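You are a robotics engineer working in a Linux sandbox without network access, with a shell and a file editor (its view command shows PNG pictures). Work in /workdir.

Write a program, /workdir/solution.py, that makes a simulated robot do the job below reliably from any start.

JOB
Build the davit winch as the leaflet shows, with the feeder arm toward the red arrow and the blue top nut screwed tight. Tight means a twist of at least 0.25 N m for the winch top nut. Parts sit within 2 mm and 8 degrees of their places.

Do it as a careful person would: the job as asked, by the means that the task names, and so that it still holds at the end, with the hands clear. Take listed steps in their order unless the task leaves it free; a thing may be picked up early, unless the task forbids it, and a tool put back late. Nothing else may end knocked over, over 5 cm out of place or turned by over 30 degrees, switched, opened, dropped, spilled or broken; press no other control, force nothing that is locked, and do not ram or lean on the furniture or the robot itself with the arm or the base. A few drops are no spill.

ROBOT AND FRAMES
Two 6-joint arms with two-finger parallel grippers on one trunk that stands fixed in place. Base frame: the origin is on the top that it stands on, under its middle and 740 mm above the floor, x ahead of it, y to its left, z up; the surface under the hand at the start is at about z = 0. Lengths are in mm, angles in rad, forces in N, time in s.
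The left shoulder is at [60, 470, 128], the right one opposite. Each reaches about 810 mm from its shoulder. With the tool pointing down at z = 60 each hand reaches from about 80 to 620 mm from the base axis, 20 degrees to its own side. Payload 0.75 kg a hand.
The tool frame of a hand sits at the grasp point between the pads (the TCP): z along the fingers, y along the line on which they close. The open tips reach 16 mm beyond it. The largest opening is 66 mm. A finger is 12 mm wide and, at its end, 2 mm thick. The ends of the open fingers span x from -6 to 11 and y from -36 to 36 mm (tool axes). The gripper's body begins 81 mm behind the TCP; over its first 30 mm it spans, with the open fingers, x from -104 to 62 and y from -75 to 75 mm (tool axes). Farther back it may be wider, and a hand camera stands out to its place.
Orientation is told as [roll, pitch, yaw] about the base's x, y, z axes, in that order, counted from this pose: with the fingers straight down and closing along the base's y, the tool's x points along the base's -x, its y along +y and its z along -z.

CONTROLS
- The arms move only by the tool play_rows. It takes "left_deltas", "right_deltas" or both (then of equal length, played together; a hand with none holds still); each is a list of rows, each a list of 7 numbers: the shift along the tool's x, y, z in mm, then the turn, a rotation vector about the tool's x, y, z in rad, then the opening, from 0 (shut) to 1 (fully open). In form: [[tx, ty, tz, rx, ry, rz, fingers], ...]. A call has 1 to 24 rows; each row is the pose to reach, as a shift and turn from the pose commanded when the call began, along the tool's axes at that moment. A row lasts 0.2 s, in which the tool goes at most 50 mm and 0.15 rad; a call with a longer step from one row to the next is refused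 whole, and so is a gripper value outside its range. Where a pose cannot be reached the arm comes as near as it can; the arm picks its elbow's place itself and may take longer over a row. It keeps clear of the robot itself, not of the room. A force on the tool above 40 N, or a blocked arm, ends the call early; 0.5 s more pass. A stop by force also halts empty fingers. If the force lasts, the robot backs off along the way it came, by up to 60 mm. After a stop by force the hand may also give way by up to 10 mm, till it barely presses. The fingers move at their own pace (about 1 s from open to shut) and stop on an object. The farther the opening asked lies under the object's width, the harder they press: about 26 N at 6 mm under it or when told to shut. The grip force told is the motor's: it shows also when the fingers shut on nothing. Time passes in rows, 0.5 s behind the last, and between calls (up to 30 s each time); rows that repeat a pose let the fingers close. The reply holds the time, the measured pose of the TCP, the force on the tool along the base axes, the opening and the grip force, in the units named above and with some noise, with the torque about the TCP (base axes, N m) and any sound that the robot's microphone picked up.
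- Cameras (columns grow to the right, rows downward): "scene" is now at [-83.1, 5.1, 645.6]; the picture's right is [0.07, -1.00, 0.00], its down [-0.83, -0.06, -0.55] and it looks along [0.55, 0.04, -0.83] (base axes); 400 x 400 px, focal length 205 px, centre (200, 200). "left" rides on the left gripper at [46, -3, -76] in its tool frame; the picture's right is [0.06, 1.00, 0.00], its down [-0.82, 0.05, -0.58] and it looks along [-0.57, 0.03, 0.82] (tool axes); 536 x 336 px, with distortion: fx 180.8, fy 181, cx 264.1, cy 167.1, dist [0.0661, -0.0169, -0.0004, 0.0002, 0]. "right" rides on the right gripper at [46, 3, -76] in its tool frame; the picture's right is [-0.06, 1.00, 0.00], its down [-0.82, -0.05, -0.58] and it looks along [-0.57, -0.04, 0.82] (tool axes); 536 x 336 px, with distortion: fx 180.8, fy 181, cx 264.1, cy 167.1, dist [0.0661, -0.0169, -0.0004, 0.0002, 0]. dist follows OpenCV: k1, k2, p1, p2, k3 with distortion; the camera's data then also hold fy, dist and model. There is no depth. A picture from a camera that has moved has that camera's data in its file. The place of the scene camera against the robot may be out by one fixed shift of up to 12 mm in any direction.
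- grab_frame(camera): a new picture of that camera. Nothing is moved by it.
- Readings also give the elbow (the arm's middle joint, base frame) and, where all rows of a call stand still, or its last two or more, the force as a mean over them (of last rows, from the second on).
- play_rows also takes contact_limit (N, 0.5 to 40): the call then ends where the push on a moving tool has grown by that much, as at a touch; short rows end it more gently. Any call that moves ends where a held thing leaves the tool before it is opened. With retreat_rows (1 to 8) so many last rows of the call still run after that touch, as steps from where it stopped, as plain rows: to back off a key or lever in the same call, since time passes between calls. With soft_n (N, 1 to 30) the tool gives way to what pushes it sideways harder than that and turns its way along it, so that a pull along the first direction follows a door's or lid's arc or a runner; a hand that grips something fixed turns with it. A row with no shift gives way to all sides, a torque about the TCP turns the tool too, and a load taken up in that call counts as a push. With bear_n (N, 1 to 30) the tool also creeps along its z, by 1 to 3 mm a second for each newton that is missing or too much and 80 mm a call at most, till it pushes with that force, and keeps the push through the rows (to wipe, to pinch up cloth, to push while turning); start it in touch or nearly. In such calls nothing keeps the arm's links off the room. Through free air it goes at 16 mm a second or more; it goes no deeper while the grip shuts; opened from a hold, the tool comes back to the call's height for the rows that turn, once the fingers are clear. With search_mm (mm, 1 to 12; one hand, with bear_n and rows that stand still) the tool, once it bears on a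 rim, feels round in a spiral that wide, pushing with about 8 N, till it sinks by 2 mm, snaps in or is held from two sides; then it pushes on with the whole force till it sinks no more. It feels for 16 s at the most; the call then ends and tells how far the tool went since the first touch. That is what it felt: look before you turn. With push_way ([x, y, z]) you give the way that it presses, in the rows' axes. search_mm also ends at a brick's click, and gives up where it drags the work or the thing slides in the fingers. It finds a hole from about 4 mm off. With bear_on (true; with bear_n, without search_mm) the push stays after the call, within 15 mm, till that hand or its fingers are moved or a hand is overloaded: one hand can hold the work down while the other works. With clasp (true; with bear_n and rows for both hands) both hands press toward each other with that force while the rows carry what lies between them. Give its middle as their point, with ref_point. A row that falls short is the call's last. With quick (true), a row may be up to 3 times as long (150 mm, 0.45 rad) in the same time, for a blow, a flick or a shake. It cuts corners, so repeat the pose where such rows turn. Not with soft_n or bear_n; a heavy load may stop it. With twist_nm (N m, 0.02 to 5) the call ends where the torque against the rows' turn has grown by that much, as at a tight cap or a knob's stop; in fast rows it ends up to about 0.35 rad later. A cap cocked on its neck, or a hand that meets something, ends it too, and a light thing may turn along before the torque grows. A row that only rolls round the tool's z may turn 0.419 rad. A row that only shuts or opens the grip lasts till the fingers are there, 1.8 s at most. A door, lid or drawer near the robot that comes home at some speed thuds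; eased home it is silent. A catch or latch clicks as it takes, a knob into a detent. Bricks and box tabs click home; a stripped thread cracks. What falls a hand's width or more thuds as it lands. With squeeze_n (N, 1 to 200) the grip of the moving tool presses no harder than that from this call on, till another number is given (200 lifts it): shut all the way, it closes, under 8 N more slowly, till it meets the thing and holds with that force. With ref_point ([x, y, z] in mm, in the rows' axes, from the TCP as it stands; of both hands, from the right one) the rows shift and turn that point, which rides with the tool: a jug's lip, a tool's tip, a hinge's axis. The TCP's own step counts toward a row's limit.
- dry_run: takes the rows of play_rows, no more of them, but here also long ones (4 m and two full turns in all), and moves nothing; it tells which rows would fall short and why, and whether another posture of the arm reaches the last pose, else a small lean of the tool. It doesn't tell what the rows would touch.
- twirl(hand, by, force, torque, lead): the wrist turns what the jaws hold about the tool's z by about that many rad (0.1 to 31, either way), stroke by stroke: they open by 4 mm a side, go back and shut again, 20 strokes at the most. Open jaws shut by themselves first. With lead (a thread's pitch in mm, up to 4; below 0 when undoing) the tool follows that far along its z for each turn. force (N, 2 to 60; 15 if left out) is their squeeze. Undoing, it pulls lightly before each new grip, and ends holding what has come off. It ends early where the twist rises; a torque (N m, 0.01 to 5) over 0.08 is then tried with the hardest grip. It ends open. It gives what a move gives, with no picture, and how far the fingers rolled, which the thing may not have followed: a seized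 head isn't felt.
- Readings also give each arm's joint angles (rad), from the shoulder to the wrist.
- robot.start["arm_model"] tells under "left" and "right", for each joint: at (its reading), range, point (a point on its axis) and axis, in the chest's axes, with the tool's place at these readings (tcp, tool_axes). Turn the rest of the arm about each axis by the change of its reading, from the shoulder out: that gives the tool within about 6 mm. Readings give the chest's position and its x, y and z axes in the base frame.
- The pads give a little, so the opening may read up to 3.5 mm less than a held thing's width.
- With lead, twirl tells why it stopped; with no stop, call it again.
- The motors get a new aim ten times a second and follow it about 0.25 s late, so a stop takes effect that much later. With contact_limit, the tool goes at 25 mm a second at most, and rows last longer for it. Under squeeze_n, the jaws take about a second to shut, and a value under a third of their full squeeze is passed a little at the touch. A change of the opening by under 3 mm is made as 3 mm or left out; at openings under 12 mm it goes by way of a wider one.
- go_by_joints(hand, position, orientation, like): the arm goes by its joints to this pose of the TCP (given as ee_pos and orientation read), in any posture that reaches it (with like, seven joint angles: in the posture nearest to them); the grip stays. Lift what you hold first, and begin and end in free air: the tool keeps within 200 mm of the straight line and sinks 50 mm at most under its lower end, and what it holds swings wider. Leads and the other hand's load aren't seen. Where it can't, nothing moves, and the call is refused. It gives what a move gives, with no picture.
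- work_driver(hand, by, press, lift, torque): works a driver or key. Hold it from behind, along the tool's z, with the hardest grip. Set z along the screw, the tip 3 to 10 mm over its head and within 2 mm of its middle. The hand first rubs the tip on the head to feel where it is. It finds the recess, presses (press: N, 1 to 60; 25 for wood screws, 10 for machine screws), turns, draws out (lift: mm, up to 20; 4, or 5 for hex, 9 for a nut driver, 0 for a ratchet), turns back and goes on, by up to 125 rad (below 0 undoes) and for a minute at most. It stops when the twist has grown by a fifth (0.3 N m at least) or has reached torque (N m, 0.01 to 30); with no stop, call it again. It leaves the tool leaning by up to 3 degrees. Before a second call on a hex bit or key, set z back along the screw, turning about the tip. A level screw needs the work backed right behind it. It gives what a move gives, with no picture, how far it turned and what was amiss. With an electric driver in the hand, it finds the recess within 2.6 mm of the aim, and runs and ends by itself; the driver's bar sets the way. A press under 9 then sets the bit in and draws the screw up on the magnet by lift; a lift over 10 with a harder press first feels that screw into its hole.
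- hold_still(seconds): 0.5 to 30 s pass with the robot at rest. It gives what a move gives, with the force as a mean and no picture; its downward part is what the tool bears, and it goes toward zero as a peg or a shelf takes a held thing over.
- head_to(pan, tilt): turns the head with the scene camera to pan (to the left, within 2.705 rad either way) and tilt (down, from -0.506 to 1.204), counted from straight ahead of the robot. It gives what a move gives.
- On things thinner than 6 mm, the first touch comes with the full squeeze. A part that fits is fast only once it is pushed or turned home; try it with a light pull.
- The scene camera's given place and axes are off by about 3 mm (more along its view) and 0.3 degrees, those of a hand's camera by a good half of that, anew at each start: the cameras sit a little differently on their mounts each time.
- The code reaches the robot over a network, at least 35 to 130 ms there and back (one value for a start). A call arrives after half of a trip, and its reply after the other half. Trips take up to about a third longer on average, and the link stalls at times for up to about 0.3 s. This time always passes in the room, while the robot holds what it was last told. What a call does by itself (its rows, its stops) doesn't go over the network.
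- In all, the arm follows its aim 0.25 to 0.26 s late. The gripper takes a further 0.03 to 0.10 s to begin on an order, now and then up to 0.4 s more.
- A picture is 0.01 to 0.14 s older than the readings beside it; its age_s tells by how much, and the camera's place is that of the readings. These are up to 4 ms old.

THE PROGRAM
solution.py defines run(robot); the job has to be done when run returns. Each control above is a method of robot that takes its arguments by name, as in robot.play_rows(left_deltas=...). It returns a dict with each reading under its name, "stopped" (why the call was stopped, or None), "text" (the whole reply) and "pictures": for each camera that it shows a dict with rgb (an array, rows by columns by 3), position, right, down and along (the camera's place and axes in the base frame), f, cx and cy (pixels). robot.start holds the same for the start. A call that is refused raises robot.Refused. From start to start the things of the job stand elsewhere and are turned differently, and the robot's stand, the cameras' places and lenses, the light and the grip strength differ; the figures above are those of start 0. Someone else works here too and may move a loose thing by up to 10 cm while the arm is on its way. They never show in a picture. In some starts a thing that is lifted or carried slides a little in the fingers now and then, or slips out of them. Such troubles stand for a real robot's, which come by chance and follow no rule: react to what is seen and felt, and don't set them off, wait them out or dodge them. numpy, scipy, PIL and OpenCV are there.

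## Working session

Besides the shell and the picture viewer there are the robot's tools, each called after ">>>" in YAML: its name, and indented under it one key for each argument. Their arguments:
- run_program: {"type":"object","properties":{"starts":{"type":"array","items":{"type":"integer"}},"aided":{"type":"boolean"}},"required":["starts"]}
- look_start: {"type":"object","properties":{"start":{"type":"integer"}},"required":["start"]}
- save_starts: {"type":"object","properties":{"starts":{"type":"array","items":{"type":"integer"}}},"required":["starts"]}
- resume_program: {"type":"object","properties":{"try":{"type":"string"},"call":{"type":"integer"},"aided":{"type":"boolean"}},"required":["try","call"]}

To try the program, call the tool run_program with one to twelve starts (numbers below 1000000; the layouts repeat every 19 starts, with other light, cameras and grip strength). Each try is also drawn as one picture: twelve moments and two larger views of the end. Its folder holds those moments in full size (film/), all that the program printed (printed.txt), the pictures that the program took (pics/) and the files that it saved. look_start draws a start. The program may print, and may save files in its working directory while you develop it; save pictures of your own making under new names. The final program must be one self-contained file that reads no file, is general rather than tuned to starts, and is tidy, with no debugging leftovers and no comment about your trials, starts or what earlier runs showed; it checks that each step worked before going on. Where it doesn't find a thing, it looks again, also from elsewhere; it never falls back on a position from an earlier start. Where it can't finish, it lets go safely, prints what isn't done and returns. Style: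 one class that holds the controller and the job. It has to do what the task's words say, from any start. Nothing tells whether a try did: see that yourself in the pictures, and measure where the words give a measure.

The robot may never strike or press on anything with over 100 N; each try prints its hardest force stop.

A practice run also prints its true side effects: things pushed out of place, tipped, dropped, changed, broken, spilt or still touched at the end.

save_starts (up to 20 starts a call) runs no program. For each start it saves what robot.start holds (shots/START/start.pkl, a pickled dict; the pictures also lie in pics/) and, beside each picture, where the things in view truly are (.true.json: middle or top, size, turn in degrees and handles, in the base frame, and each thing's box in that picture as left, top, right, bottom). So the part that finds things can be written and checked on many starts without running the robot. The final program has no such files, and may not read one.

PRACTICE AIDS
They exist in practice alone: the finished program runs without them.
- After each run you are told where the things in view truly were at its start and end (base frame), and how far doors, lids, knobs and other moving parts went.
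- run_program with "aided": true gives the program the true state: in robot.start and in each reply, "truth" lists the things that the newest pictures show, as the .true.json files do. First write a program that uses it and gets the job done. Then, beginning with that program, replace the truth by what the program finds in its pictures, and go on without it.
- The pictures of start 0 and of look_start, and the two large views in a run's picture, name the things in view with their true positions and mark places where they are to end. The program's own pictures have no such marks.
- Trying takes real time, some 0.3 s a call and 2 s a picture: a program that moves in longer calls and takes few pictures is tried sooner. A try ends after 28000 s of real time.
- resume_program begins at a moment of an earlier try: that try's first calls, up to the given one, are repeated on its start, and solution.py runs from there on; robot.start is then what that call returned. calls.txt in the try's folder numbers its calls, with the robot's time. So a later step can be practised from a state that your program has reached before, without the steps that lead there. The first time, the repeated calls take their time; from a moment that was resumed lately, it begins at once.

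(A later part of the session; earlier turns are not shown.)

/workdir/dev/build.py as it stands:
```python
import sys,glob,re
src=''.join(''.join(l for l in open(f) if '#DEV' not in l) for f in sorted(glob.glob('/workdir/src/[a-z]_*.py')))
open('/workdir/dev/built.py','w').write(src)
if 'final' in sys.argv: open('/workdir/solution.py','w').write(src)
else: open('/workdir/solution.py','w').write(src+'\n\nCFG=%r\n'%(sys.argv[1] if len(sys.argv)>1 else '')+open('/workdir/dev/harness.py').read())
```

View /tmp/m1.png

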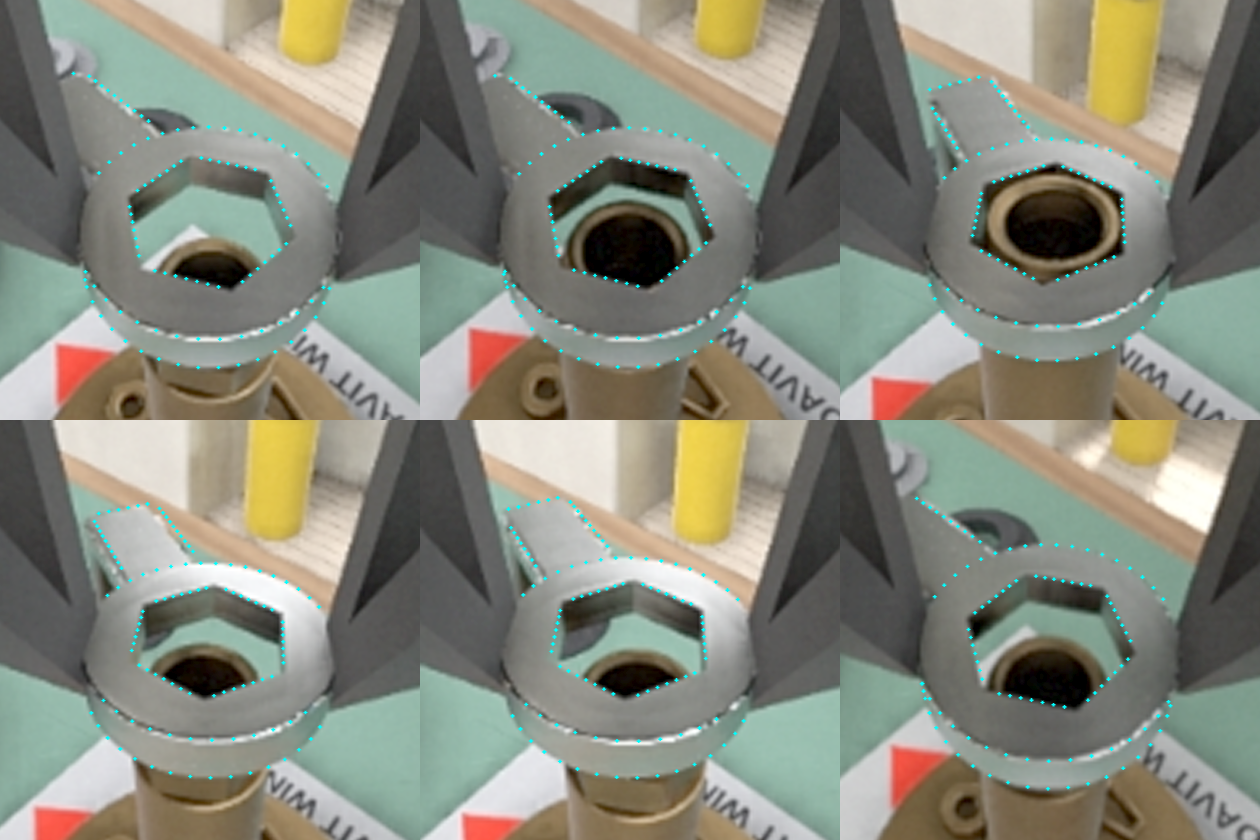

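```bash
cd /workdir; wc -l src/* dev/harness.py dev/build.py; cat src/a_geometry.py src/b_vision.py
```

```text
  150 src/a_geometry.py
  181 src/b_vision.py
  164 src/c_shapes.py
  225 src/d_find.py
  174 src/e_plan.py
  162 src/f_motion.py
  223 src/g_look.py
  161 src/h_job.py
  122 dev/harness.py
    5 dev/build.py
 1567 total
"""Builds the davit winch from the kit on the mat, in the order of the leaflet.

The arms' readings are several millimetres and degrees off, so everything is located by fitting
the known outlines of the pedestal and the parts to the pictures of the hand cameras.
Lengths are in mm, angles in rad; poses are 4 x 4 matrices.
"""
import math
from types import SimpleNamespace as Record

import cv2
import numpy as np
from scipy.spatial.transform import Rotation

TURN = 2 * math.pi
UP = np.array([0.0, 0.0, 1.0])
POINTING_DOWN = np.diag([-1.0, 1.0, -1.0])


# ---------------------------------------------------------------- poses

def rot(axis, angle):
    """Rotation matrix about the x (0), y (1) or z (2) axis."""
    c, s = math.cos(angle), math.sin(angle)
    i, j = (axis + 1) % 3, (axis + 2) % 3
    R = np.eye(3)
    R[i, i], R[i, j], R[j, i], R[j, j] = c, -s, s, c
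    return R


def pose(R=None, p=(0, 0, 0)):
    M = np.eye(4)
    if R is not None:
        M[:3, :3] = R
    M[:3, 3] = p
    return M


def upright(p, yaw=0.0):
    return pose(rot(2, yaw), p)


def inverse(M):
    return pose(M[:3, :3].T, -M[:3, :3].T @ M[:3, 3])


def apply(M, points):
    return np.asarray(points) @ M[:3, :3].T + M[:3, 3]


def shifted(M, by):
    return pose(M[:3, :3], M[:3, 3] + by)


def from_vector(v):
    """Pose from a shift and a rotation vector."""
    return pose(cv2.Rodrigues(np.array(v[3:6], float))[0], v[:3])


def to_vector(M):
    return np.r_[M[:3, 3], Rotation.from_matrix(M[:3, :3]).as_rotvec()]


def skew(v):
    return np.array([[0, -v[2], v[1]], [v[2], 0, -v[0]], [-v[1], v[0], 0]])


def adjoint(M):
    """Carries a small motion (shift, turn) from the frame M to its parent."""
    A = np.zeros((6, 6))
    A[:3, :3] = A[3:, 3:] = M[:3, :3]
    A[:3, 3:] = skew(M[:3, 3]) @ M[:3, :3]
    return A


def wrap(angle, period=TURN):
    return (angle + period / 2) % period - period / 2


def yaw_of(M):
    return math.atan2(M[1, 0], M[0, 0])


def lean_of(M):
    return math.acos(min(1.0, max(-1.0, M[2, 2])))


def heading(angle):
    return np.array([math.cos(angle), math.sin(angle), 0.0])


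def tool_axes(yaw, tilt):
    """Fingers pointing down, their tips swung forward by tilt; the camera is behind them."""
    return rot(2, yaw) @ rot(1, -tilt) @ POINTING_DOWN


def block(xs, ys, zs):
    return np.stack(np.meshgrid(xs, ys, zs), -1).reshape(-1, 3).astype(float)


def norm(v):
    return np.linalg.norm(v, axis=-1)


# ---------------------------------------------------------------- arm kinematics
# Joints: waist, shoulder, elbow, forearm roll, wrist pitch, wrist roll.

WRIST_TO_TOOL = np.array([[0.0, 0, 1], [0, 1, 0], [-1, 0, 0]])


def arm_dimensions(model, chest):
    points = np.array(model['point'], float)
    shoulder, elbow, wrist = points[1], points[3], points[5]
    upper = elbow - shoulder
    return Record(shoulder=shoulder + chest, upper=norm(upper), fore=norm(wrist - elbow),
                  hand=norm(np.array(model['tcp']) - wrist),
                  bend=math.acos(upper[2] / norm(upper)) - model['at'][1],
                  limits=np.array(model['range'])[[0, 1, 3, 4, 5, 6]])


def forward(arm, q):
    """The tool's pose, and a point on and the direction of each joint's axis."""
    waist = rot(2, q[0])
    lean = q[1] + arm.bend
    elbow = arm.shoulder + arm.upper * (waist @ [math.sin(lean), 0, math.cos(lean)])
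    fore = waist @ rot(1, q[1] + q[2] - math.pi / 2)
    wrist = elbow + arm.fore * fore[:, 0]
    rolled = fore @ rot(0, q[3])
    hand = rolled @ rot(1, q[4]) @ rot(0, q[5])
    points = np.array([arm.shoulder, arm.shoulder, elbow, wrist, wrist, wrist])
    axes = np.array([UP, waist[:, 1], waist[:, 1], fore[:, 0], rolled[:, 1], hand[:, 0]])
    return pose(hand @ WRIST_TO_TOOL, wrist + arm.hand * hand[:, 0]), points, axes


def joints_for(arm, tool):
    """Joint angles with the elbow up and the wrist bent down; None if out of reach."""
    x, y, z = tool[:3, 3] - arm.hand * tool[:3, 2] - arm.shoulder
    out, span = math.hypot(x, y), math.sqrt(x * x + y * y + z * z)
    if not 120 < span < arm.upper + arm.fore - 0.5:
        return None
    rise = math.atan2(z, out) + math.acos((arm.upper ** 2 + span ** 2 - arm.fore ** 2) / (2 * arm.upper * span))
    slope = math.atan2(z - arm.upper * math.sin(rise), out - arm.upper * math.cos(rise))
    waist, shoulder = math.atan2(y, x), math.pi / 2 - rise - arm.bend
    W = (rot(2, waist) @ rot(1, -slope)).T @ tool[:3, :3] @ WRIST_TO_TOOL.T
    return np.array([waist, shoulder, math.pi / 2 - slope - shoulder, math.atan2(W[1, 0], -W[2, 0]),
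                     math.acos(min(1.0, max(-1.0, W[0, 0]))), math.atan2(W[0, 1], W[0, 2])])


def jacobian(tool, points, axes):
    """Motion of the tool (shift, turn; base axes) for each joint."""
    return np.vstack([np.cross(axes, tool[:3, 3] - points).T, axes.T])
from a_geometry import *  #DEV


# ---------------------------------------------------------------- cameras

def camera_pose(picture):
    U, _, V = np.linalg.svd(np.c_[picture['right'], picture['down'], picture['along']])
    return pose(U @ V, picture['position'])


def make_view(picture):
    rgb = np.asarray(picture['rgb'], np.uint8)
    return Record(rgb=rgb, soft=cv2.GaussianBlur(rgb.astype(np.float32), (0, 0), 0.6),
                  focal=np.array([picture['f'], picture.get('fy', picture['f'])], float),
                  centre=np.array([picture['cx'], picture['cy']], float),
                  dist=np.array(picture.get('dist', np.zeros(5)), float),
                  camera=camera_pose(picture), blind=np.zeros(rgb.shape[:2], np.uint8))


def project(view, points):
    """Pixels of points that are given in the camera's frame."""
    depth = np.maximum(points[..., 2], 1e-3)
    x, y = points[..., 0] / depth, points[..., 1] / depth
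    k1, k2, p1, p2, k3 = view.dist
    r2 = np.minimum(x * x + y * y, 3.2)
    k = 1 + r2 * (k1 + r2 * (k2 + r2 * k3))
    near = r2 < 3.2
    u = x * k + near * (2 * p1 * x * y + p2 * (r2 + 2 * x * x))
    v = y * k + near * (p1 * (r2 + 2 * y * y) + 2 * p2 * x * y)
    return np.stack([u, v], -1) * view.focal + view.centre


def pixels_of(view, points):
    return project(view, apply(inverse(view.camera), points))


def on_plane(view, pixels, z):
    """Where the rays of these pixels meet the level z."""
    K = np.array([[view.focal[0], 0, view.centre[0]], [0, view.focal[1], view.centre[1]], [0, 0, 1]])
    flat = cv2.undistortPoints(np.array(pixels, float).reshape(-1, 1, 2), K, view.dist).reshape(-1, 2)
    rays = np.c_[flat, np.ones(len(flat))] @ view.camera[:3, :3].T
    eye = view.camera[:3, 3]
    return eye + rays * ((z - eye[2]) / np.minimum(rays[:, 2], -1e-3))[:, None]


def in_sight(view, uv, margin=3):
    h, w = view.blind.shape
    ok = (uv[..., 0] > margin) & (uv[..., 0] < w - 1 - margin) & (uv[..., 1] > margin) & (uv[..., 1] < h - 1 - margin)
    at = np.round(uv[ok]).astype(int)
    ok[ok] = view.blind[at[:, 1], at[:, 0]] == 0
    return ok


def sample(image, uv):
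    uv = np.clip(uv, -1000, 2000).astype(np.float32)
    grid = uv if uv.ndim == 3 else uv[:, None]
    values = cv2.remap(image, grid, None, cv2.INTER_LINEAR, borderMode=cv2.BORDER_REPLICATE)
    return values if uv.ndim == 3 else values[:, 0]


def blot(view, points, grow):
    """Marks the convex hull of these points (camera's frame) as hidden."""
    hull = cv2.convexHull(np.clip(np.round(project(view, points)), -3000, 3000).astype(np.int32))
    cv2.fillConvexPoly(view.blind, hull, 1)
    cv2.polylines(view.blind, [hull], True, 1, grow)


def tints(rgb):
    """How green, how warm and how red each pixel is, whatever its brightness."""
    r, g, b = rgb[..., 0], rgb[..., 1], rgb[..., 2]
    level = (r + g + b) / 3 + 8
    return np.stack([(g - (r + b) / 2) / level, (r - b) / level, (r - g) / level], -1)


# ---------------------------------------------------------------- outlines
# An outline is an array of rows: a point on an edge and the edge's direction there.

def rim(radius, z, centre=(0, 0), count=None):
    count = count or int(np.clip(radius * 2.2, 16, 56))
    a = (np.arange(count) + 0.5) * 2 * math.pi / count
    return np.c_[centre[0] + radius * np.cos(a), centre[1] + radius * np.sin(a), np.full(count, z),
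                 -np.sin(a), np.cos(a), 0 * a]


def segment(a, b, count, skip=0.12):
    a, b = np.array(a, float), np.array(b, float)
    along = np.linspace(skip, 1 - skip, count)[:, None] if count > 1 else np.array([[0.5]])
    return np.c_[a + (b - a) * along, np.tile((b - a) / norm(b - a), (count, 1))]


def loop(corners, z, spacing, skip=0.12):
    corners = np.c_[np.array(corners, float), np.full(len(corners), z)]
    return np.vstack([segment(a, b, max(1, round(norm(b - a) / spacing)), skip)
                      for a, b in zip(corners, np.roll(corners, -1, 0))])


def flanks(radius, low, high, eye, centre=(0, 0), count=8):
    """The two lines where an upright cylinder turns away from the eye."""
    away = eye[:2] - centre
    middle, half = math.atan2(away[1], away[0]), math.acos(min(1.0, radius / max(norm(away), 1e-6)))
    feet = [np.r_[centre, 0] + radius * heading(middle + side * half) for side in (1, -1)]
    return np.vstack([segment(foot + low * UP, foot + high * UP, count) for foot in feet])


def facing(edges, eye, sign=1):
    """Those points of a counter-clockwise edge whose outer wall faces the eye (or faces away)."""
    outward = np.c_[edges[:, 4], -edges[:, 3]]
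    return edges[sign * ((eye[:2] - edges[:, :2]) * outward).sum(1) > 0]


def behind(points, eye, cylinders, pad=0.0):
    """Which points are hidden by upright cylinders, each given as (x, y, radius, bottom, top)."""
    way = eye - points
    rise = np.where(abs(way[:, 2]) < 1e-6, 1e-6, way[:, 2])
    hidden = np.zeros(len(points), bool)
    for x, y, radius, low, high in cylinders:
        a, b = (low + 0.3 - points[:, 2]) / rise, (high - 0.3 - points[:, 2]) / rise
        enter, leave = np.maximum(np.minimum(a, b), 0), np.minimum(np.maximum(a, b), 1)
        off = points[:, :2] - (x, y)
        t = np.clip(-(off * way[:, :2]).sum(1) / ((way[:, :2] ** 2).sum(1) + 1e-9), enter, np.maximum(enter, leave))
        own = (norm(off) < radius + 0.5) & (points[:, 2] > low - 0.5) & (points[:, 2] < high + 0.5)
        hidden |= (leave > enter) & (norm(off + t[:, None] * way[:, :2]) < np.where(own, radius - 0.2, radius + pad))
    return hidden


def nearest_edges(view, uv, normals, reach):
    """For each pixel: the offset to the likeliest edge along its normal, and that edge's contrast."""
    steps = np.arange(-reach - 1, reach + 1.01, 0.5)
    colours = sample(view.soft, uv[:, None] + steps[None, :, None] * normals[:, None])
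    slope = norm(colours[:, 2:] - colours[:, :-2])
    steps = steps[1:-1]
    inner = slope[:, 1:-1]
    merit = inner * ((inner >= slope[:, :-2]) & (inner >= slope[:, 2:])) * np.exp(-(steps[1:-1] / reach) ** 2)
    rows, best = np.arange(len(uv)), merit.argmax(1) + 1
    a, b, c = slope[rows, best - 1], slope[rows, best], slope[rows, best + 1]
    offsets = steps[best] + 0.5 * np.clip(0.5 * (a - c) / np.minimum(a - 2 * b + c, -1e-6), -0.5, 0.5)
    level = colours[rows, best + 1].mean(1) + 25
    return offsets, np.where(merit.max(1) > 0, b / level, 0)


def fit_outline(view, outline, seen_at, spread, reaches, first=None, frame=None):
    """Fits a pose in the camera's frame so that the outline lies on the picture's edges.

    outline(eye) gives the edges that show from the eye's place. seen_at is the expected pose, and spread
    its covariance for small motions of frame (the thing's own frame unless another is given).
    """
    frame = seen_at if frame is None else frame
    within = inverse(frame) @ seen_at
    motion = np.zeros(6) if first is None else to_vector(inverse(frame) @ first @ inverse(within))
    prior = np.linalg.inv(spread)
    result = Record(pose=seen_at, spread=spread, support=0.0, count=0)
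    for reach in reaches:
        M = frame @ from_vector(motion) @ within
        edges = outline(inverse(M)[:3, 3])
        points = apply(M, edges[:, :3])
        uv = project(view, points)
        ok = (points[:, 2] > 15) & in_sight(view, uv)
        if ok.sum() < 6:
            return result
        edges, points, uv = edges[ok], points[ok], uv[ok]
        along = project(view, points + 0.2 * edges[:, 3:6] @ M[:3, :3].T) - uv
        normals = np.c_[-along[:, 1], along[:, 0]] / (norm(along)[:, None] + 1e-9)
        offsets, contrast = nearest_edges(view, uv, normals, reach)
        pull = np.stack([((project(view, points + 0.05 * axis) - uv) * normals).sum(1) / 0.05
                         for axis in frame[:3, :3].T], 1)
        J = np.c_[pull, np.cross(apply(inverse(frame), points) - motion[:3], pull)]
        trust = np.clip((contrast - 0.04) / 0.16, 0, 1) / 0.6 ** 2
        step = np.zeros(6)
        for scale in max(0.45, reach / 5) * np.array([2.5, 1.6, 1, 1]):
            weight = trust / (1 + ((offsets - J @ step) / scale) ** 2) ** 2
            information = J.T @ (weight[:, None] * J) + prior
            step = np.linalg.solve(information, J.T @ (weight * offsets) - prior @ motion)
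        motion = motion + step
        agrees = (abs(offsets - J @ step) < 0.8) & (contrast > 0.07)
        result = Record(pose=frame @ from_vector(motion) @ within, spread=np.linalg.inv(information),
                        support=float(agrees.mean()), count=int(agrees.sum()))
    return result


def spread_of(shift, turn):
    return np.diag(np.r_[np.broadcast_to(shift, 3), np.broadcast_to(turn, 3)] ** 2)
```

```bash
cd /workdir; cat src/c_shapes.py src/d_find.py
```

```text
from b_vision import *  #DEV


# ---------------------------------------------------------------- the kit
# A thing's frame has its origin under its axis. Tiers are (radius, bottom, top), rims (radius, level)
# and prisms (counter-clockwise corners, bottom, top).

MAT, TALLEST = 9.0, 110.0
PADS = np.array([3.0, 0.0, 11.5])
LEAFLET = Record(length=420, foot=-96, ridge=50, height=265)
SOCKET, POCKET = 36.25, 36.2
PLATE = [(90, 85), (-90, 85), (-90, -85), (90, -85)]
ARROW = [(86.65, 0), (64.85, 15.3), (64.85, -15.3)]
POCKET_WALL = np.array([(9, 2.3), (-5.5, 5.3), (-8.7, 3), (-8.7, -3), (-5.5, -5.3), (9, -2.3)])
PLATE_TOP, DISC_TOP, POCKET_TOP, SOCKET_TOP, COLLAR_TOP, POST_TOP = 20.2, 36.0, 43.2, 45.2, 66.8, 161.0
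PEDESTAL = [(0, 0, 60, PLATE_TOP, 35), (0, 0, 18.1, 35, COLLAR_TOP), (0, 0, 13.9, COLLAR_TOP, 141),
            (0, 0, 12.5, 141, 153), (0, 0, 11, 153, POST_TOP)]


def hexagon(flats):
    return np.array([flats / math.sqrt(3) * heading(math.pi / 6 + k * math.pi / 3)[:2] for k in range(6)])


def toothed(teeth, root, tip, foot, land, height, first):
    """A gear; foot and land are the shares of a pitch that a tooth takes at root and tip, first is a tooth's angle."""
    pitch = TURN / teeth
    steps = [(root, -foot), (tip, -land), (tip, land), (root, foot)]
    corners = [r * heading(first + (k + share / 2) * pitch)[:2] for k in range(teeth) for r, share in steps]
    return dict(prisms=[(np.array(corners), 0, height)], period=pitch,
                across=first + TURN / 4 + (np.arange(teeth) + 0.5) * pitch)


def shape(height, radius, hold, face, colour, across=np.radians(np.arange(0, 360, 10)), middle=0.0, **more):
    """A kind of part.

    hold:   the level of the fingertips on it, and its width there
    face:   a ring (level, inner and outer radius) by whose colour it is told, and that colour's range
    across: the hand's yaws, in the part's frame, at which the fingers lie well on it; middle is the pads' x
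    period: the turn after which it looks the same (0 if round)
    rests:  the level at which it lies in the kit, and holder the tiers of what it stands in there
    bulk:   cylinders (x, radius, bottom, top) that take up its room
    pinch:  the point of the tool that is brought onto its axis
    """
    usual = dict(tiers=[], rims=[], prisms=[], period=0.0, rests=MAT, holder=[], bulk=[(0, radius, 0, height)], pinch=PADS)
    holds = [Record(yaw=yaw, width=width, x=x) for yaw, width, x in np.broadcast(across, hold[1], middle)]
    return Record(height=height, radius=radius, level=hold[0], holds=holds, face=face, colour=np.array(colour),
                  **{**usual, **more})


PAWL = np.array([(8.6, 1.45), (-5.75, 4.9), (-8.5, 2.4), (-8.5, -2.4), (-5.75, -4.9), (8.6, -1.45)])
FEEDER_ARM = np.array([(45.5, -7.4), (45.5, 7.4), (21, 7.4), (21, -7.4)])
STEEL = [(-0.85, 0.18, 0.01), (1.0, 0.36, 0.18)]
WOOD = [(-0.25, 0.36, -0.26), (0.45, 0.57, -0.08)]
SHAPES = {
    'pawl': shape(19, 9, (9.5, [9.5] * 4 + [17.1] * 2), (19, 0, 3), STEEL, prisms=[(PAWL, 0, 19)], period=TURN,
                  across=np.radians([13.5, -13.5, 166.5, -166.5, 90, -90]), middle=[-3.5] * 4 + [0] * 2,
                  bulk=[(-3.5, 5, 0, 19), (4.5, 4, 0, 19)]),
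    'axle': shape(30.6, 4, (14, 8), (9.3, 7, 10), WOOD, tiers=[(4.05, 0, 30.4)], holder=[(11, 0, 9.3)]),
    'large gear': shape(10, 16.1, (2, 32), (10, 5.5, 12.5), [(-0.9, 0.34, -0.62), (0.6, 0.58, -0.16)],
                        rims=[(4.15, 10)], **toothed(16, 13.6, 16.15, 0.69, 0.32, 10, 0.14)),
    'small gear': shape(10, 11.6, (2, 23), (10, 5.2, 8.5), STEEL,
                        rims=[(4.15, 10)], **toothed(11, 9.1, 11.65, 0.68, 0.32, 10, 0.21)),
    'thrust ring': shape(7.6, 23.5, (1.2, 47), (7.4, 16, 22), [(-0.4, 0.95, -0.2), (0.4, 1.7, 0.12)],
                         tiers=[(23.5, 0, 7.4)], rims=[(14.35, 7.4)]),
    'bearing': shape(15.6, 19.6, (3.5, 39), (15.5, 15.5, 18.5), [(-0.8, 0.1, 0.03), (0.2, 0.35, 0.19)],
                     tiers=[(19.65, 0, 15.5)], rims=[(14.35, 15.5)]),
    'spacer': shape(9, 19, (1.5, 38), (8.9, 15.5, 18), [(0.5, 0.22, 0.0), (1.2, 0.42, 0.16)],
                    tiers=[(19, 0, 8.9)], rims=[(14.35, 8.9)]),
    'drum': shape(79, 59, (64, 56), (79, 21.5, 26.5), STEEL, tiers=[(28, 58, 79)], rims=[(19.92, 79)],
                  bulk=[(0, 59, 0, 42), (0, 48, 42, 53), (0, 28, 53, 79)]),
    'jaw': shape(13.6, 37, (6, 48), (13.4, 16.5, 22.5), [(-0.8, 0.17, 0.07), (0.7, 0.34, 0.21)],
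                 tiers=[(37, 0, 1.9), (24, 4.9, 13.4)], rims=[(14.9, 13.4)], bulk=[(0, 37, 0, 4), (0, 24, 4, 13.6)]),
    'feeder arm': shape(8.3, 21, (1.2, 42), (8.3, 15, 19.5), STEEL, tiers=[(20.9, 0, 8.3)], period=TURN,
                        prisms=[(hexagon(24.1), 8.3, 8.3), (FEEDER_ARM, 8.3, 8.3)], rests=38.2, holder=[(18, -29, 0)],
                        bulk=[(0, 21, 0, 8.3), (27, 8, 0, 8.3), (40, 8, -24, 8.3)],
                        across=np.radians([a + b for a in (0, 180) for b in range(-50, 51, 10)])),
    'spindle': shape(97, 10.8, (87.5, 21.6), (34.5, 11, 16.5), WOOD, tiers=[(8.05, 0, 85.5), (10.8, 85.5, 97)],
                     holder=[(17.9, 0, 34.5)], bulk=[(0, 8, 0, 85.5), (0, 10.8, 85.5, 97)]),
    'top nut': shape(14, 20, (3, 40), (14, 13, 17.5), [(-0.5, -0.25, 0.36), (0.3, 0.18, 0.8)],
                     rims=[(11.6, 14)], pinch=PADS * UP, **toothed(12, 18.6, 20.1, 0.75, 0.28, 14, 0.19)),
}


def step(kind, x, y, seat, *gates, yaw=0.0):
    """A part's place on the pedestal, and the levels from which it is guided on its way down to it."""
    return Record(kind=kind, seat=upright((x, y, seat), yaw), gates=gates)


STEPS = [step('pawl', 0, POCKET, DISC_TOP, POCKET_TOP), step('pawl', 0, -POCKET, DISC_TOP, POCKET_TOP, yaw=math.pi),
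         *[step('axle', side * SOCKET, 0, DISC_TOP, SOCKET_TOP) for side in (1, -1)],
         *[step('large gear', side * SOCKET, 0, SOCKET_TOP, 66.6) for side in (1, -1)],
         *[step('small gear', side * SOCKET, 0, SOCKET_TOP + 10, 66.6) for side in (1, -1)],
         step('thrust ring', 0, 0, COLLAR_TOP, POST_TOP, 153, 141), step('bearing', 0, 0, 74.4, POST_TOP, 153, 141),
         step('spacer', 0, 0, 90, POST_TOP, 153, 141), step('bearing', 0, 0, 99, POST_TOP, 153, 141),
         step('drum', 0, 0, DISC_TOP, POST_TOP, 80), step('jaw', 0, 0, 115, POST_TOP, 153, 141),
         step('jaw', 0, 0, 128.5, POST_TOP, 153, 141), step('feeder arm', 0, 0, 142, POST_TOP, 153),
         step('spindle', 0, 0, 75.5, POST_TOP), step('top nut', 0, 0, 159, 172.5)]


def prism_edges(corners, low, high, eye):
    if len(corners) > 8 or low == high:
        return loop(corners, high, 3.5, 0.25)
    edges = [loop(corners, high, 1.2, 0.2), facing(loop(corners, low, 1.2, 0.2), eye)]
    sides = np.roll(corners, -1, 0) - corners
    shows = sides[:, 1] * (eye[0] - corners[:, 0]) - sides[:, 0] * (eye[1] - corners[:, 1]) > 0
    for corner in corners[shows != np.roll(shows, 1)]:
        edges.append(segment([*corner, low], [*corner, high], 12, 0.07))
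    return np.vstack(edges)


def part_outline(form, eye, tiers=()):
    """The edges of a part that show from the eye; further tiers are those of its holder."""
    tiers = list(form.tiers) + list(tiers)
    edges = [rim(radius, z) for radius, z in form.rims] + [prism_edges(*prism, eye) for prism in form.prisms]
    for radius, low, high in tiers:
        edges += [rim(radius, high), facing(rim(radius, low), eye),
                  flanks(radius, low, high, eye, count=int(np.clip((high - low) / 1.8, 1, 18)))]
    edges = np.vstack(edges)
    hidden = behind(edges[:, :3], eye, [(0, 0, *tier) for tier in tiers])
    for radius, low, high in tiers:
        hidden |= (norm(edges[:, :2]) < radius - 1) & (edges[:, 2] > low - 0.1) & (edges[:, 2] < high - 0.1)
    return edges[~hidden]


PEDESTAL_EDGES = np.vstack(
    [loop(PLATE, PLATE_TOP, 9, 0.06), loop(ARROW, PLATE_TOP, 5), rim(8.35, POST_TOP, count=24),
     rim(10.8, POST_TOP, count=24), rim(18.1, COLLAR_TOP, count=24)]
    + [rim(radius, SOCKET_TOP, (side * SOCKET, 0)) for side in (1, -1) for radius in (4.2, 8.42)]
    + [loop(side * (POCKET_WALL + (0, POCKET)), POCKET_TOP, 3.5, 0.25) for side in (1, -1)])


def pedestal_outline(eye, covers=()):
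    """The edges of the pedestal that show; covers are the cylinders of what stands on or before it."""
    edges = np.vstack([PEDESTAL_EDGES, rim(60, 34.7), facing(rim(60, PLATE_TOP), eye),
                       flanks(18.1, DISC_TOP, COLLAR_TOP, eye, count=6), flanks(13.9, COLLAR_TOP, 141, eye, count=14)])
    hidden = behind(edges[:, :3], eye, PEDESTAL, 0.8)
    for x, y, radius, low, high in covers:
        hidden |= behind(edges[:, :3], eye, [(x, y, radius, low, high)], 1.5)
        hidden |= (norm(edges[:, :2] - (x, y)) < radius + 0.5) & (edges[:, 2] > low - 1) & (edges[:, 2] < high + 0.5)
    return edges[~hidden]


# ---------------------------------------------------------------- the gripper (tool frame)

def finger_outline(gap):
    edges = []
    for side in (1, -1):
        near, far, inner, back, outer = [(x, side * (gap / 2 + y), z) for x, y, z in (
            (8.1, 0, 15.1), (-1.6, 0, 15.1), (-17.6, 4.33, -30.9), (8.1, 2.48, 15.1), (14.6, 14.85, -15.9))]
        edges += [segment(near, far, 6, 0.2), segment(far, inner, 14, 0.05), segment(back, outer, 14, 0.05)]
    return np.vstack(edges)


FINGER_TIP = np.array([(8.1, 0, 15.1), (-1.6, 0, 15.1), (8.1, 2.5, 15.1), (-17.6, 4.3, -30.9), (14.6, 15, -15.9),
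                       (17, 0, -16), (25, 2, -45), (-25, 4, -55)])
FINGER_ROOT = np.array([(16, 9, -16), (14.6, 15, -15.9), (17, 40, -38), (24, 45, -50), (30, 3, -62), (-27, 5, -66),
                        (27, 45, -70)])


def mask_fingers(view, mount, gap):
    for side in (1, -1):
        for piece in (FINGER_TIP, FINGER_ROOT):
            blot(view, apply(inverse(mount), (piece + (0, gap / 2, 0)) * (1, side, 1)), 3)
    view.blind[int(view.centre[1] + 0.85 * view.focal[1]):] = 1
from c_shapes import *  #DEV


# ---------------------------------------------------------------- coarse search in a picture

def from_above(view, centre, z, half, step):
    """The picture redrawn as a map of the level z (rows along y, columns along x), and where it shows anything."""
    ticks = np.arange(-round(half / step), round(half / step) + 1) * step
    places = np.stack([*np.meshgrid(centre[0] + ticks, centre[1] + ticks), np.full((len(ticks),) * 2, z)], -1)
    points = apply(inverse(view.camera), places)
    uv = project(view, points)
    return Record(rgb=sample(view.soft, uv), places=places, step=step, shown=(points[..., 2] > 15) & in_sight(view, uv))


def greenness(rgb):
    return np.clip((rgb[..., 1] - rgb[..., 0]) / (rgb[..., 1] + 6) / 0.12 - 0.4, 0, 1) * (rgb[..., 1] > 0.92 * rgb[..., 2])


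def slide(image, kernel):
    return cv2.filter2D(image.astype(np.float32), -1, kernel.astype(np.float32), borderType=cv2.BORDER_CONSTANT)


def spot_pedestal(view, centre, half, yaws):
    """The pose at which grey plate, bronze disc, red arrow and the mat around them match best, and the match."""
    chart = from_above(view, centre, PLATE_TOP + 4, half + 130, 3.0)
    _, warm, red = np.moveaxis(tints(chart.rgb), -1, 0)
    green = greenness(chart.rgb)
    arrow = np.clip((red - 0.55) / 0.3, 0, 1)
    bronze = np.clip((warm - 0.25) / 0.25, 0, 1) * (1 - arrow)
    grey = np.clip(1.5 - (abs(warm) + abs(red)) / 0.3, 0, 1) * (1 - green) * (chart.rgb.mean(-1) > 45)
    ticks = np.arange(-44, 45) * chart.step
    cells = np.stack(np.meshgrid(ticks, ticks), -1)
    best = (-1.0, None)
    for yaw in yaws:
        x, y = np.moveaxis(cells @ rot(2, yaw)[:2, :2], -1, 0)
        beyond, radius = np.maximum(abs(x) - 90, abs(y) - 85), np.hypot(x, y)
        regions = [(bronze, radius < 56, 0.25), (grey, (radius > 66) & (beyond < -2), 0.35),
                   (green, (beyond > 3) & (beyond < 18), 0.3), (arrow, np.hypot(x - 72, y) < 9, 0.1)]
        match = sum(weight * slide(look * chart.shown, region)
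                    / np.maximum(slide(chart.shown, region), 0.6 * region.sum()) for look, region, weight in regions)
        at = np.unravel_index(match.argmax(), match.shape)
        if match[at] > best[0]:
            best = (float(match[at]), upright([*chart.places[at][:2], 0], yaw))
    return best[1], best[0]


def spot_mat(view, pedestal):
    """The mat's pose and half sides, from the green that lies around the pedestal."""
    chart = from_above(view, pedestal[:2, 3], MAT, 600, 4.0)
    green = ((greenness(chart.rgb) > 0.6) & chart.shown).astype(np.uint8)
    green = cv2.morphologyEx(green, cv2.MORPH_OPEN, np.ones((3, 3), np.uint8))
    around = norm(chart.places[..., :2] - pedestal[:2, 3]) < 115
    pieces = cv2.connectedComponents(cv2.dilate(green | around, np.ones((5, 5), np.uint8)))[1]
    mat = (pieces == pieces[around][0]) & (green > 0)
    centre, sides, angle = cv2.minAreaRect(chart.places[mat][:, :2].astype(np.float32))
    return Record(place=upright([*centre, MAT], math.radians(angle)), half=np.array(sides) / 2)


def spot_leaflet(view, mat):
    """The pose at which the standing leaflet's printed face matches best, and the match."""
    _, warm, red = np.moveaxis(tints(view.soft), -1, 0)
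    grey = view.soft.mean(-1)
    level = cv2.blur(grey, (7, 7))
    paper = np.clip((0.36 - warm) / 0.1, 0, 1) * np.clip((red + 0.12) / 0.08, 0, 1) * np.clip(level / 25 - 2, 0, 1)
    printed = paper * np.clip(cv2.blur(abs(grey - level), (7, 7)) / (level + 10) / 0.06, 0, 1)
    looks = np.dstack([printed, paper]).astype(np.float32)
    long, high = np.linspace(-0.95, 0.95, 9), np.linspace(0.05, 0.95, 5)
    inside = block(long, high, (0,))
    outside = np.vstack([block(long, (-0.07, 1.07), (0,)), block((-1.08, 1.08), high, (0,))])
    along, up, _ = np.vstack([inside, outside]).T
    face = np.c_[along * LEAFLET.length / 2, LEAFLET.foot + up * (LEAFLET.ridge - LEAFLET.foot), up * LEAFLET.height]

    def best_of(centre, half, step, yaws):
        ticks = np.arange(-half, half + 1, step)
        places = block(centre[0] + ticks, centre[1] + ticks, (0,))
        matches = []
        for yaw in yaws:
            seen = sample(looks, pixels_of(view, places[:, None] + face @ rot(2, yaw).T))
            fronts = (mat.place[:3, 3] - places) @ heading(yaw - math.pi / 2) > -LEAFLET.foot
            matches.append((seen[:, :len(inside), 0].mean(1) - 0.6 * seen[:, len(inside):, 1].mean(1)) * fronts)
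        i, j = np.unravel_index(np.argmax(matches), np.shape(matches))
        return upright(places[j], yaws[i]), float(matches[i][j])

    place, _ = best_of(mat.place[:2, 3], 440, 20, yaw_of(mat.place) + np.radians(
        [side + off for side in (0, 90, 180, 270) for off in (-8, 0, 8)]))
    place, match = best_of(place[:2, 3], 60, 4, yaw_of(place) + np.radians(np.arange(-8, 8.1, 1)))
    corners = [(side * LEAFLET.length / 2, y, z) for y, z, sides in (
        (LEAFLET.foot, 2, (-1, 1)), (LEAFLET.ridge, LEAFLET.height, (1, -1))) for side in sides]
    edges = np.vstack([segment(a, b, 25, 0.05) for a, b in zip(corners, corners[1:] + corners[:1])])
    fit = fit_outline(view, lambda eye: edges, inverse(view.camera) @ place, spread_of((15, 15, 3), (0.005, 0.005, 0.04)),
                      (5, 4, 3, 2))
    place = view.camera @ fit.pose
    return upright([*place[:2, 3], 0], yaw_of(place)), match


def colour_code(rgb):
    """Brightness, red over green and blue over green, as logarithms."""
    r, g, b = np.moveaxis(np.log(rgb + 8), -1, 0)
    return np.stack([(r + g + b) / 3, r - g, b - g], -1)


def spot_part(view, form, centre, half, level, most=3):
    """Poses at which the face of such a part matches the picture best, each with its match."""
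    step = 0.8 if form.radius < 18 else 1.25
    z, inner, outer = form.face
    edges = part_outline(form, np.array([0.0, 0.0, 1e4]), form.holder)
    edges = edges[(abs(edges[:, 2] - z) < 0.3) & (edges[:, 5] == 0)]
    size = int(norm(edges[:, :2]).max() / step) + 2
    chart = from_above(view, centre, level + z, half + size * step, step)
    around = from_above(view, centre, MAT, half + 90, 4.0)
    mat = around.shown & (greenness(around.rgb) > 0.9)
    if mat.sum() < 30:
        return []
    code = colour_code(chart.rgb)
    slope = cv2.Sobel(code, -1, 1, 0, scale=0.25 / step) + 1j * cv2.Sobel(code, -1, 0, 1, scale=0.25 / step)
    field = (slope ** 2 * (1, 3, 3)).sum(-1) * chart.shown
    field = cv2.GaussianBlur(np.dstack([field.real, field.imag]) / (abs(field) + 0.012)[..., None], (0, 0), 0.7)
    radius = np.hypot(*np.mgrid[-size:size + 1, -size:size + 1]) * step
    face = (radius >= inner) & (radius <= outer)
    share = slide(chart.shown, face) / face.sum()
    ground = np.median(colour_code(around.rgb[mat]), 0)
    colour = slide((code - ground) * chart.shown[..., None], face) / (face.sum() * np.maximum(share, 0.05))[..., None]
    misfit = norm((colour - np.clip(colour, *form.colour)) * (2, 4, 4))
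    best, turn = np.full(share.shape, -1.0), np.zeros(share.shape)
    count = max(1, round(form.period / 0.2)) if form.period in (0, TURN) else 5
    for yaw in np.arange(count) * form.period / count:
        R = rot(2, yaw)[:2, :2]
        at, way = np.round(edges[:, :2] @ R.T / step).astype(int) + size, edges[:, 3:5] @ R.T
        kernel = np.zeros(face.shape, complex)
        np.add.at(kernel, (at[:, 1], at[:, 0]), -(way[:, 0] + 1j * way[:, 1]) ** 2 / len(edges))
        match = slide(field[..., 0], kernel.real) + slide(field[..., 1], kernel.imag)
        turn[match > best], best = yaw, np.maximum(best, match)
    best = np.where((share > 0.6) & (norm(chart.places[..., :2] - centre[:2]) < half), best - misfit, -1)
    found = []
    while len(found) < most and best.max() > 0.15:
        at = np.unravel_index(best.argmax(), best.shape)
        found.append(Record(place=upright([*chart.places[at][:2], level], turn[at]), match=best[at], colour=colour[at]))
        best[norm(chart.places - chart.places[at]) < outer + 5] = -1
    return found


# ---------------------------------------------------------------- how far the arms are from their readings
# The errors are: six joint offsets, the give of five joints under weight, a shift of the arm's foot, six joint
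# offsets that are forgotten as the arm moves on, and the shift and turn of the loose part that is being watched.

ERROR_SPREAD = np.r_[0.02, 0.012, 0.012, 0.035, 0.035, 0.045, np.full(5, 0.006), 14.0, 14.0, 2.0,
                     0.0012, 0.0012, 0.0012, 0.002, 0.002, 0.002, np.zeros(3)]
FOOT, PASSING, WATCHED = slice(11, 14), slice(14, 20), slice(20, 23)


def joint_errors(arm, q):
    """Matrix that turns the errors into joint angles at this posture."""
    tool, points, axes = forward(arm, q)
    places = [(points[1] + points[2]) / 2, (points[2] + points[3]) / 2, (points[3] + tool[:3, 3]) / 2]
    weights = [(0.8, 2), (0.7, 4), (1.0, 6)]
    loads = np.zeros(6)
    for place, (mass, joints) in zip(places, weights):
        loads[:joints] -= mass * (np.cross(place - points, UP) * axes).sum(1)[:joints]
    give = np.diag(loads / [1, 600, 400, 100, 100, 100])[:, 1:]
    return np.hstack([np.eye(6), give, np.zeros((6, 3)), np.eye(6), np.zeros((6, 3))])


def true_pose(arm, q, read):
    """Where the tool truly is, and how it moves (shift, turn; base axes) with each of the errors."""
    E = joint_errors(arm, q)
    tool, points, axes = forward(arm, q + E @ arm.errors)
    G = jacobian(tool, points, axes) @ E
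    G[:3, FOOT] = np.eye(3)
    return shifted(tool @ inverse(forward(arm, q)[0]) @ read, arm.errors[FOOT]), G


def readings_for(arm, tool):
    """The joint readings at which the tool truly has this pose; None if out of reach."""
    q = joints_for(arm, shifted(tool, -arm.errors[FOOT]))
    if q is None:
        return None
    guess = q - arm.errors[:6]
    return q - joint_errors(arm, guess) @ arm.errors


def depth_doubt(form, seen_at):
    """A small part's distance is hard to tell from its size: the spread along the ray, in the part's frame."""
    ray = inverse(seen_at)[:3, 3] - form.height / 2 * UP
    along = np.r_[ray * (0.003 + 0.0011 * norm(ray) / max(form.radius, form.height / 3)), 0, 0, 0]
    return np.outer(along, along)


def observe(arm, view, outline, place, reaches, least, first=None, form=None):
    """Fits the pedestal or a part that is expected at place, and refines the errors from it. None if it doesn't fit."""
    tool, G = true_pose(arm, view.joints, view.read)
    camera = tool @ arm.mount
    expected = inverse(camera) @ place
    G = -adjoint(inverse(place) @ pose(p=tool[:3, 3])) @ G
    jitter = adjoint(inverse(place) @ camera)
    noise = jitter @ spread_of(0.1, 0.0007) @ jitter.T
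    if form:
        G[[0, 1, 5], WATCHED] = np.eye(3)
        noise += depth_doubt(form, expected) + spread_of((0.1, 0.1, 0.15), (0.006, 0.006, 0.01))
    total = G @ arm.doubt @ G.T + noise
    fit = fit_outline(view, outline, expected, total, reaches, None if first is None else inverse(camera) @ first)
    if fit.support < least[0] or fit.count < least[1]:
        return None
    surprise = np.linalg.solve(total, to_vector(inverse(expected) @ fit.pose))
    gain = np.linalg.solve(total, G @ arm.doubt).T
    fit.errors = arm.errors + arm.doubt @ G.T @ surprise
    fit.doubt = arm.doubt - gain @ (total - 3 * fit.spread @ np.linalg.solve(total + 2 * fit.spread, total)) @ gain.T
    fit.doubt = (fit.doubt + fit.doubt.T) / 2
    x, y, yaw = fit.errors[WATCHED]
    fit.place, fit.errors[WATCHED] = place @ upright((x, y, 0), yaw), 0
    fit.oddness = math.sqrt(max(0.0, surprise @ total @ surprise))
    return fit


def watch_anew(arm, form, doubt):
    """Starts to watch a part whose place is known to about doubt."""
    arm.doubt[WATCHED] = arm.doubt[:, WATCHED] = 0
    arm.doubt[WATCHED, WATCHED] = np.diag([doubt, doubt, 0.15 if form.period else 1e-4]) ** 2


def forget(arm, travel):
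    """The passing errors fade with the angle that the joints have travelled."""
    keep = np.ones(len(ERROR_SPREAD))
    keep[PASSING] = np.exp(-abs(travel) / 0.15 - norm(travel) / 0.6 - 0.02)
    arm.errors = arm.errors * keep
    arm.doubt = arm.doubt * np.outer(keep, keep) + np.diag((1 - keep ** 2) * ERROR_SPREAD ** 2)
```

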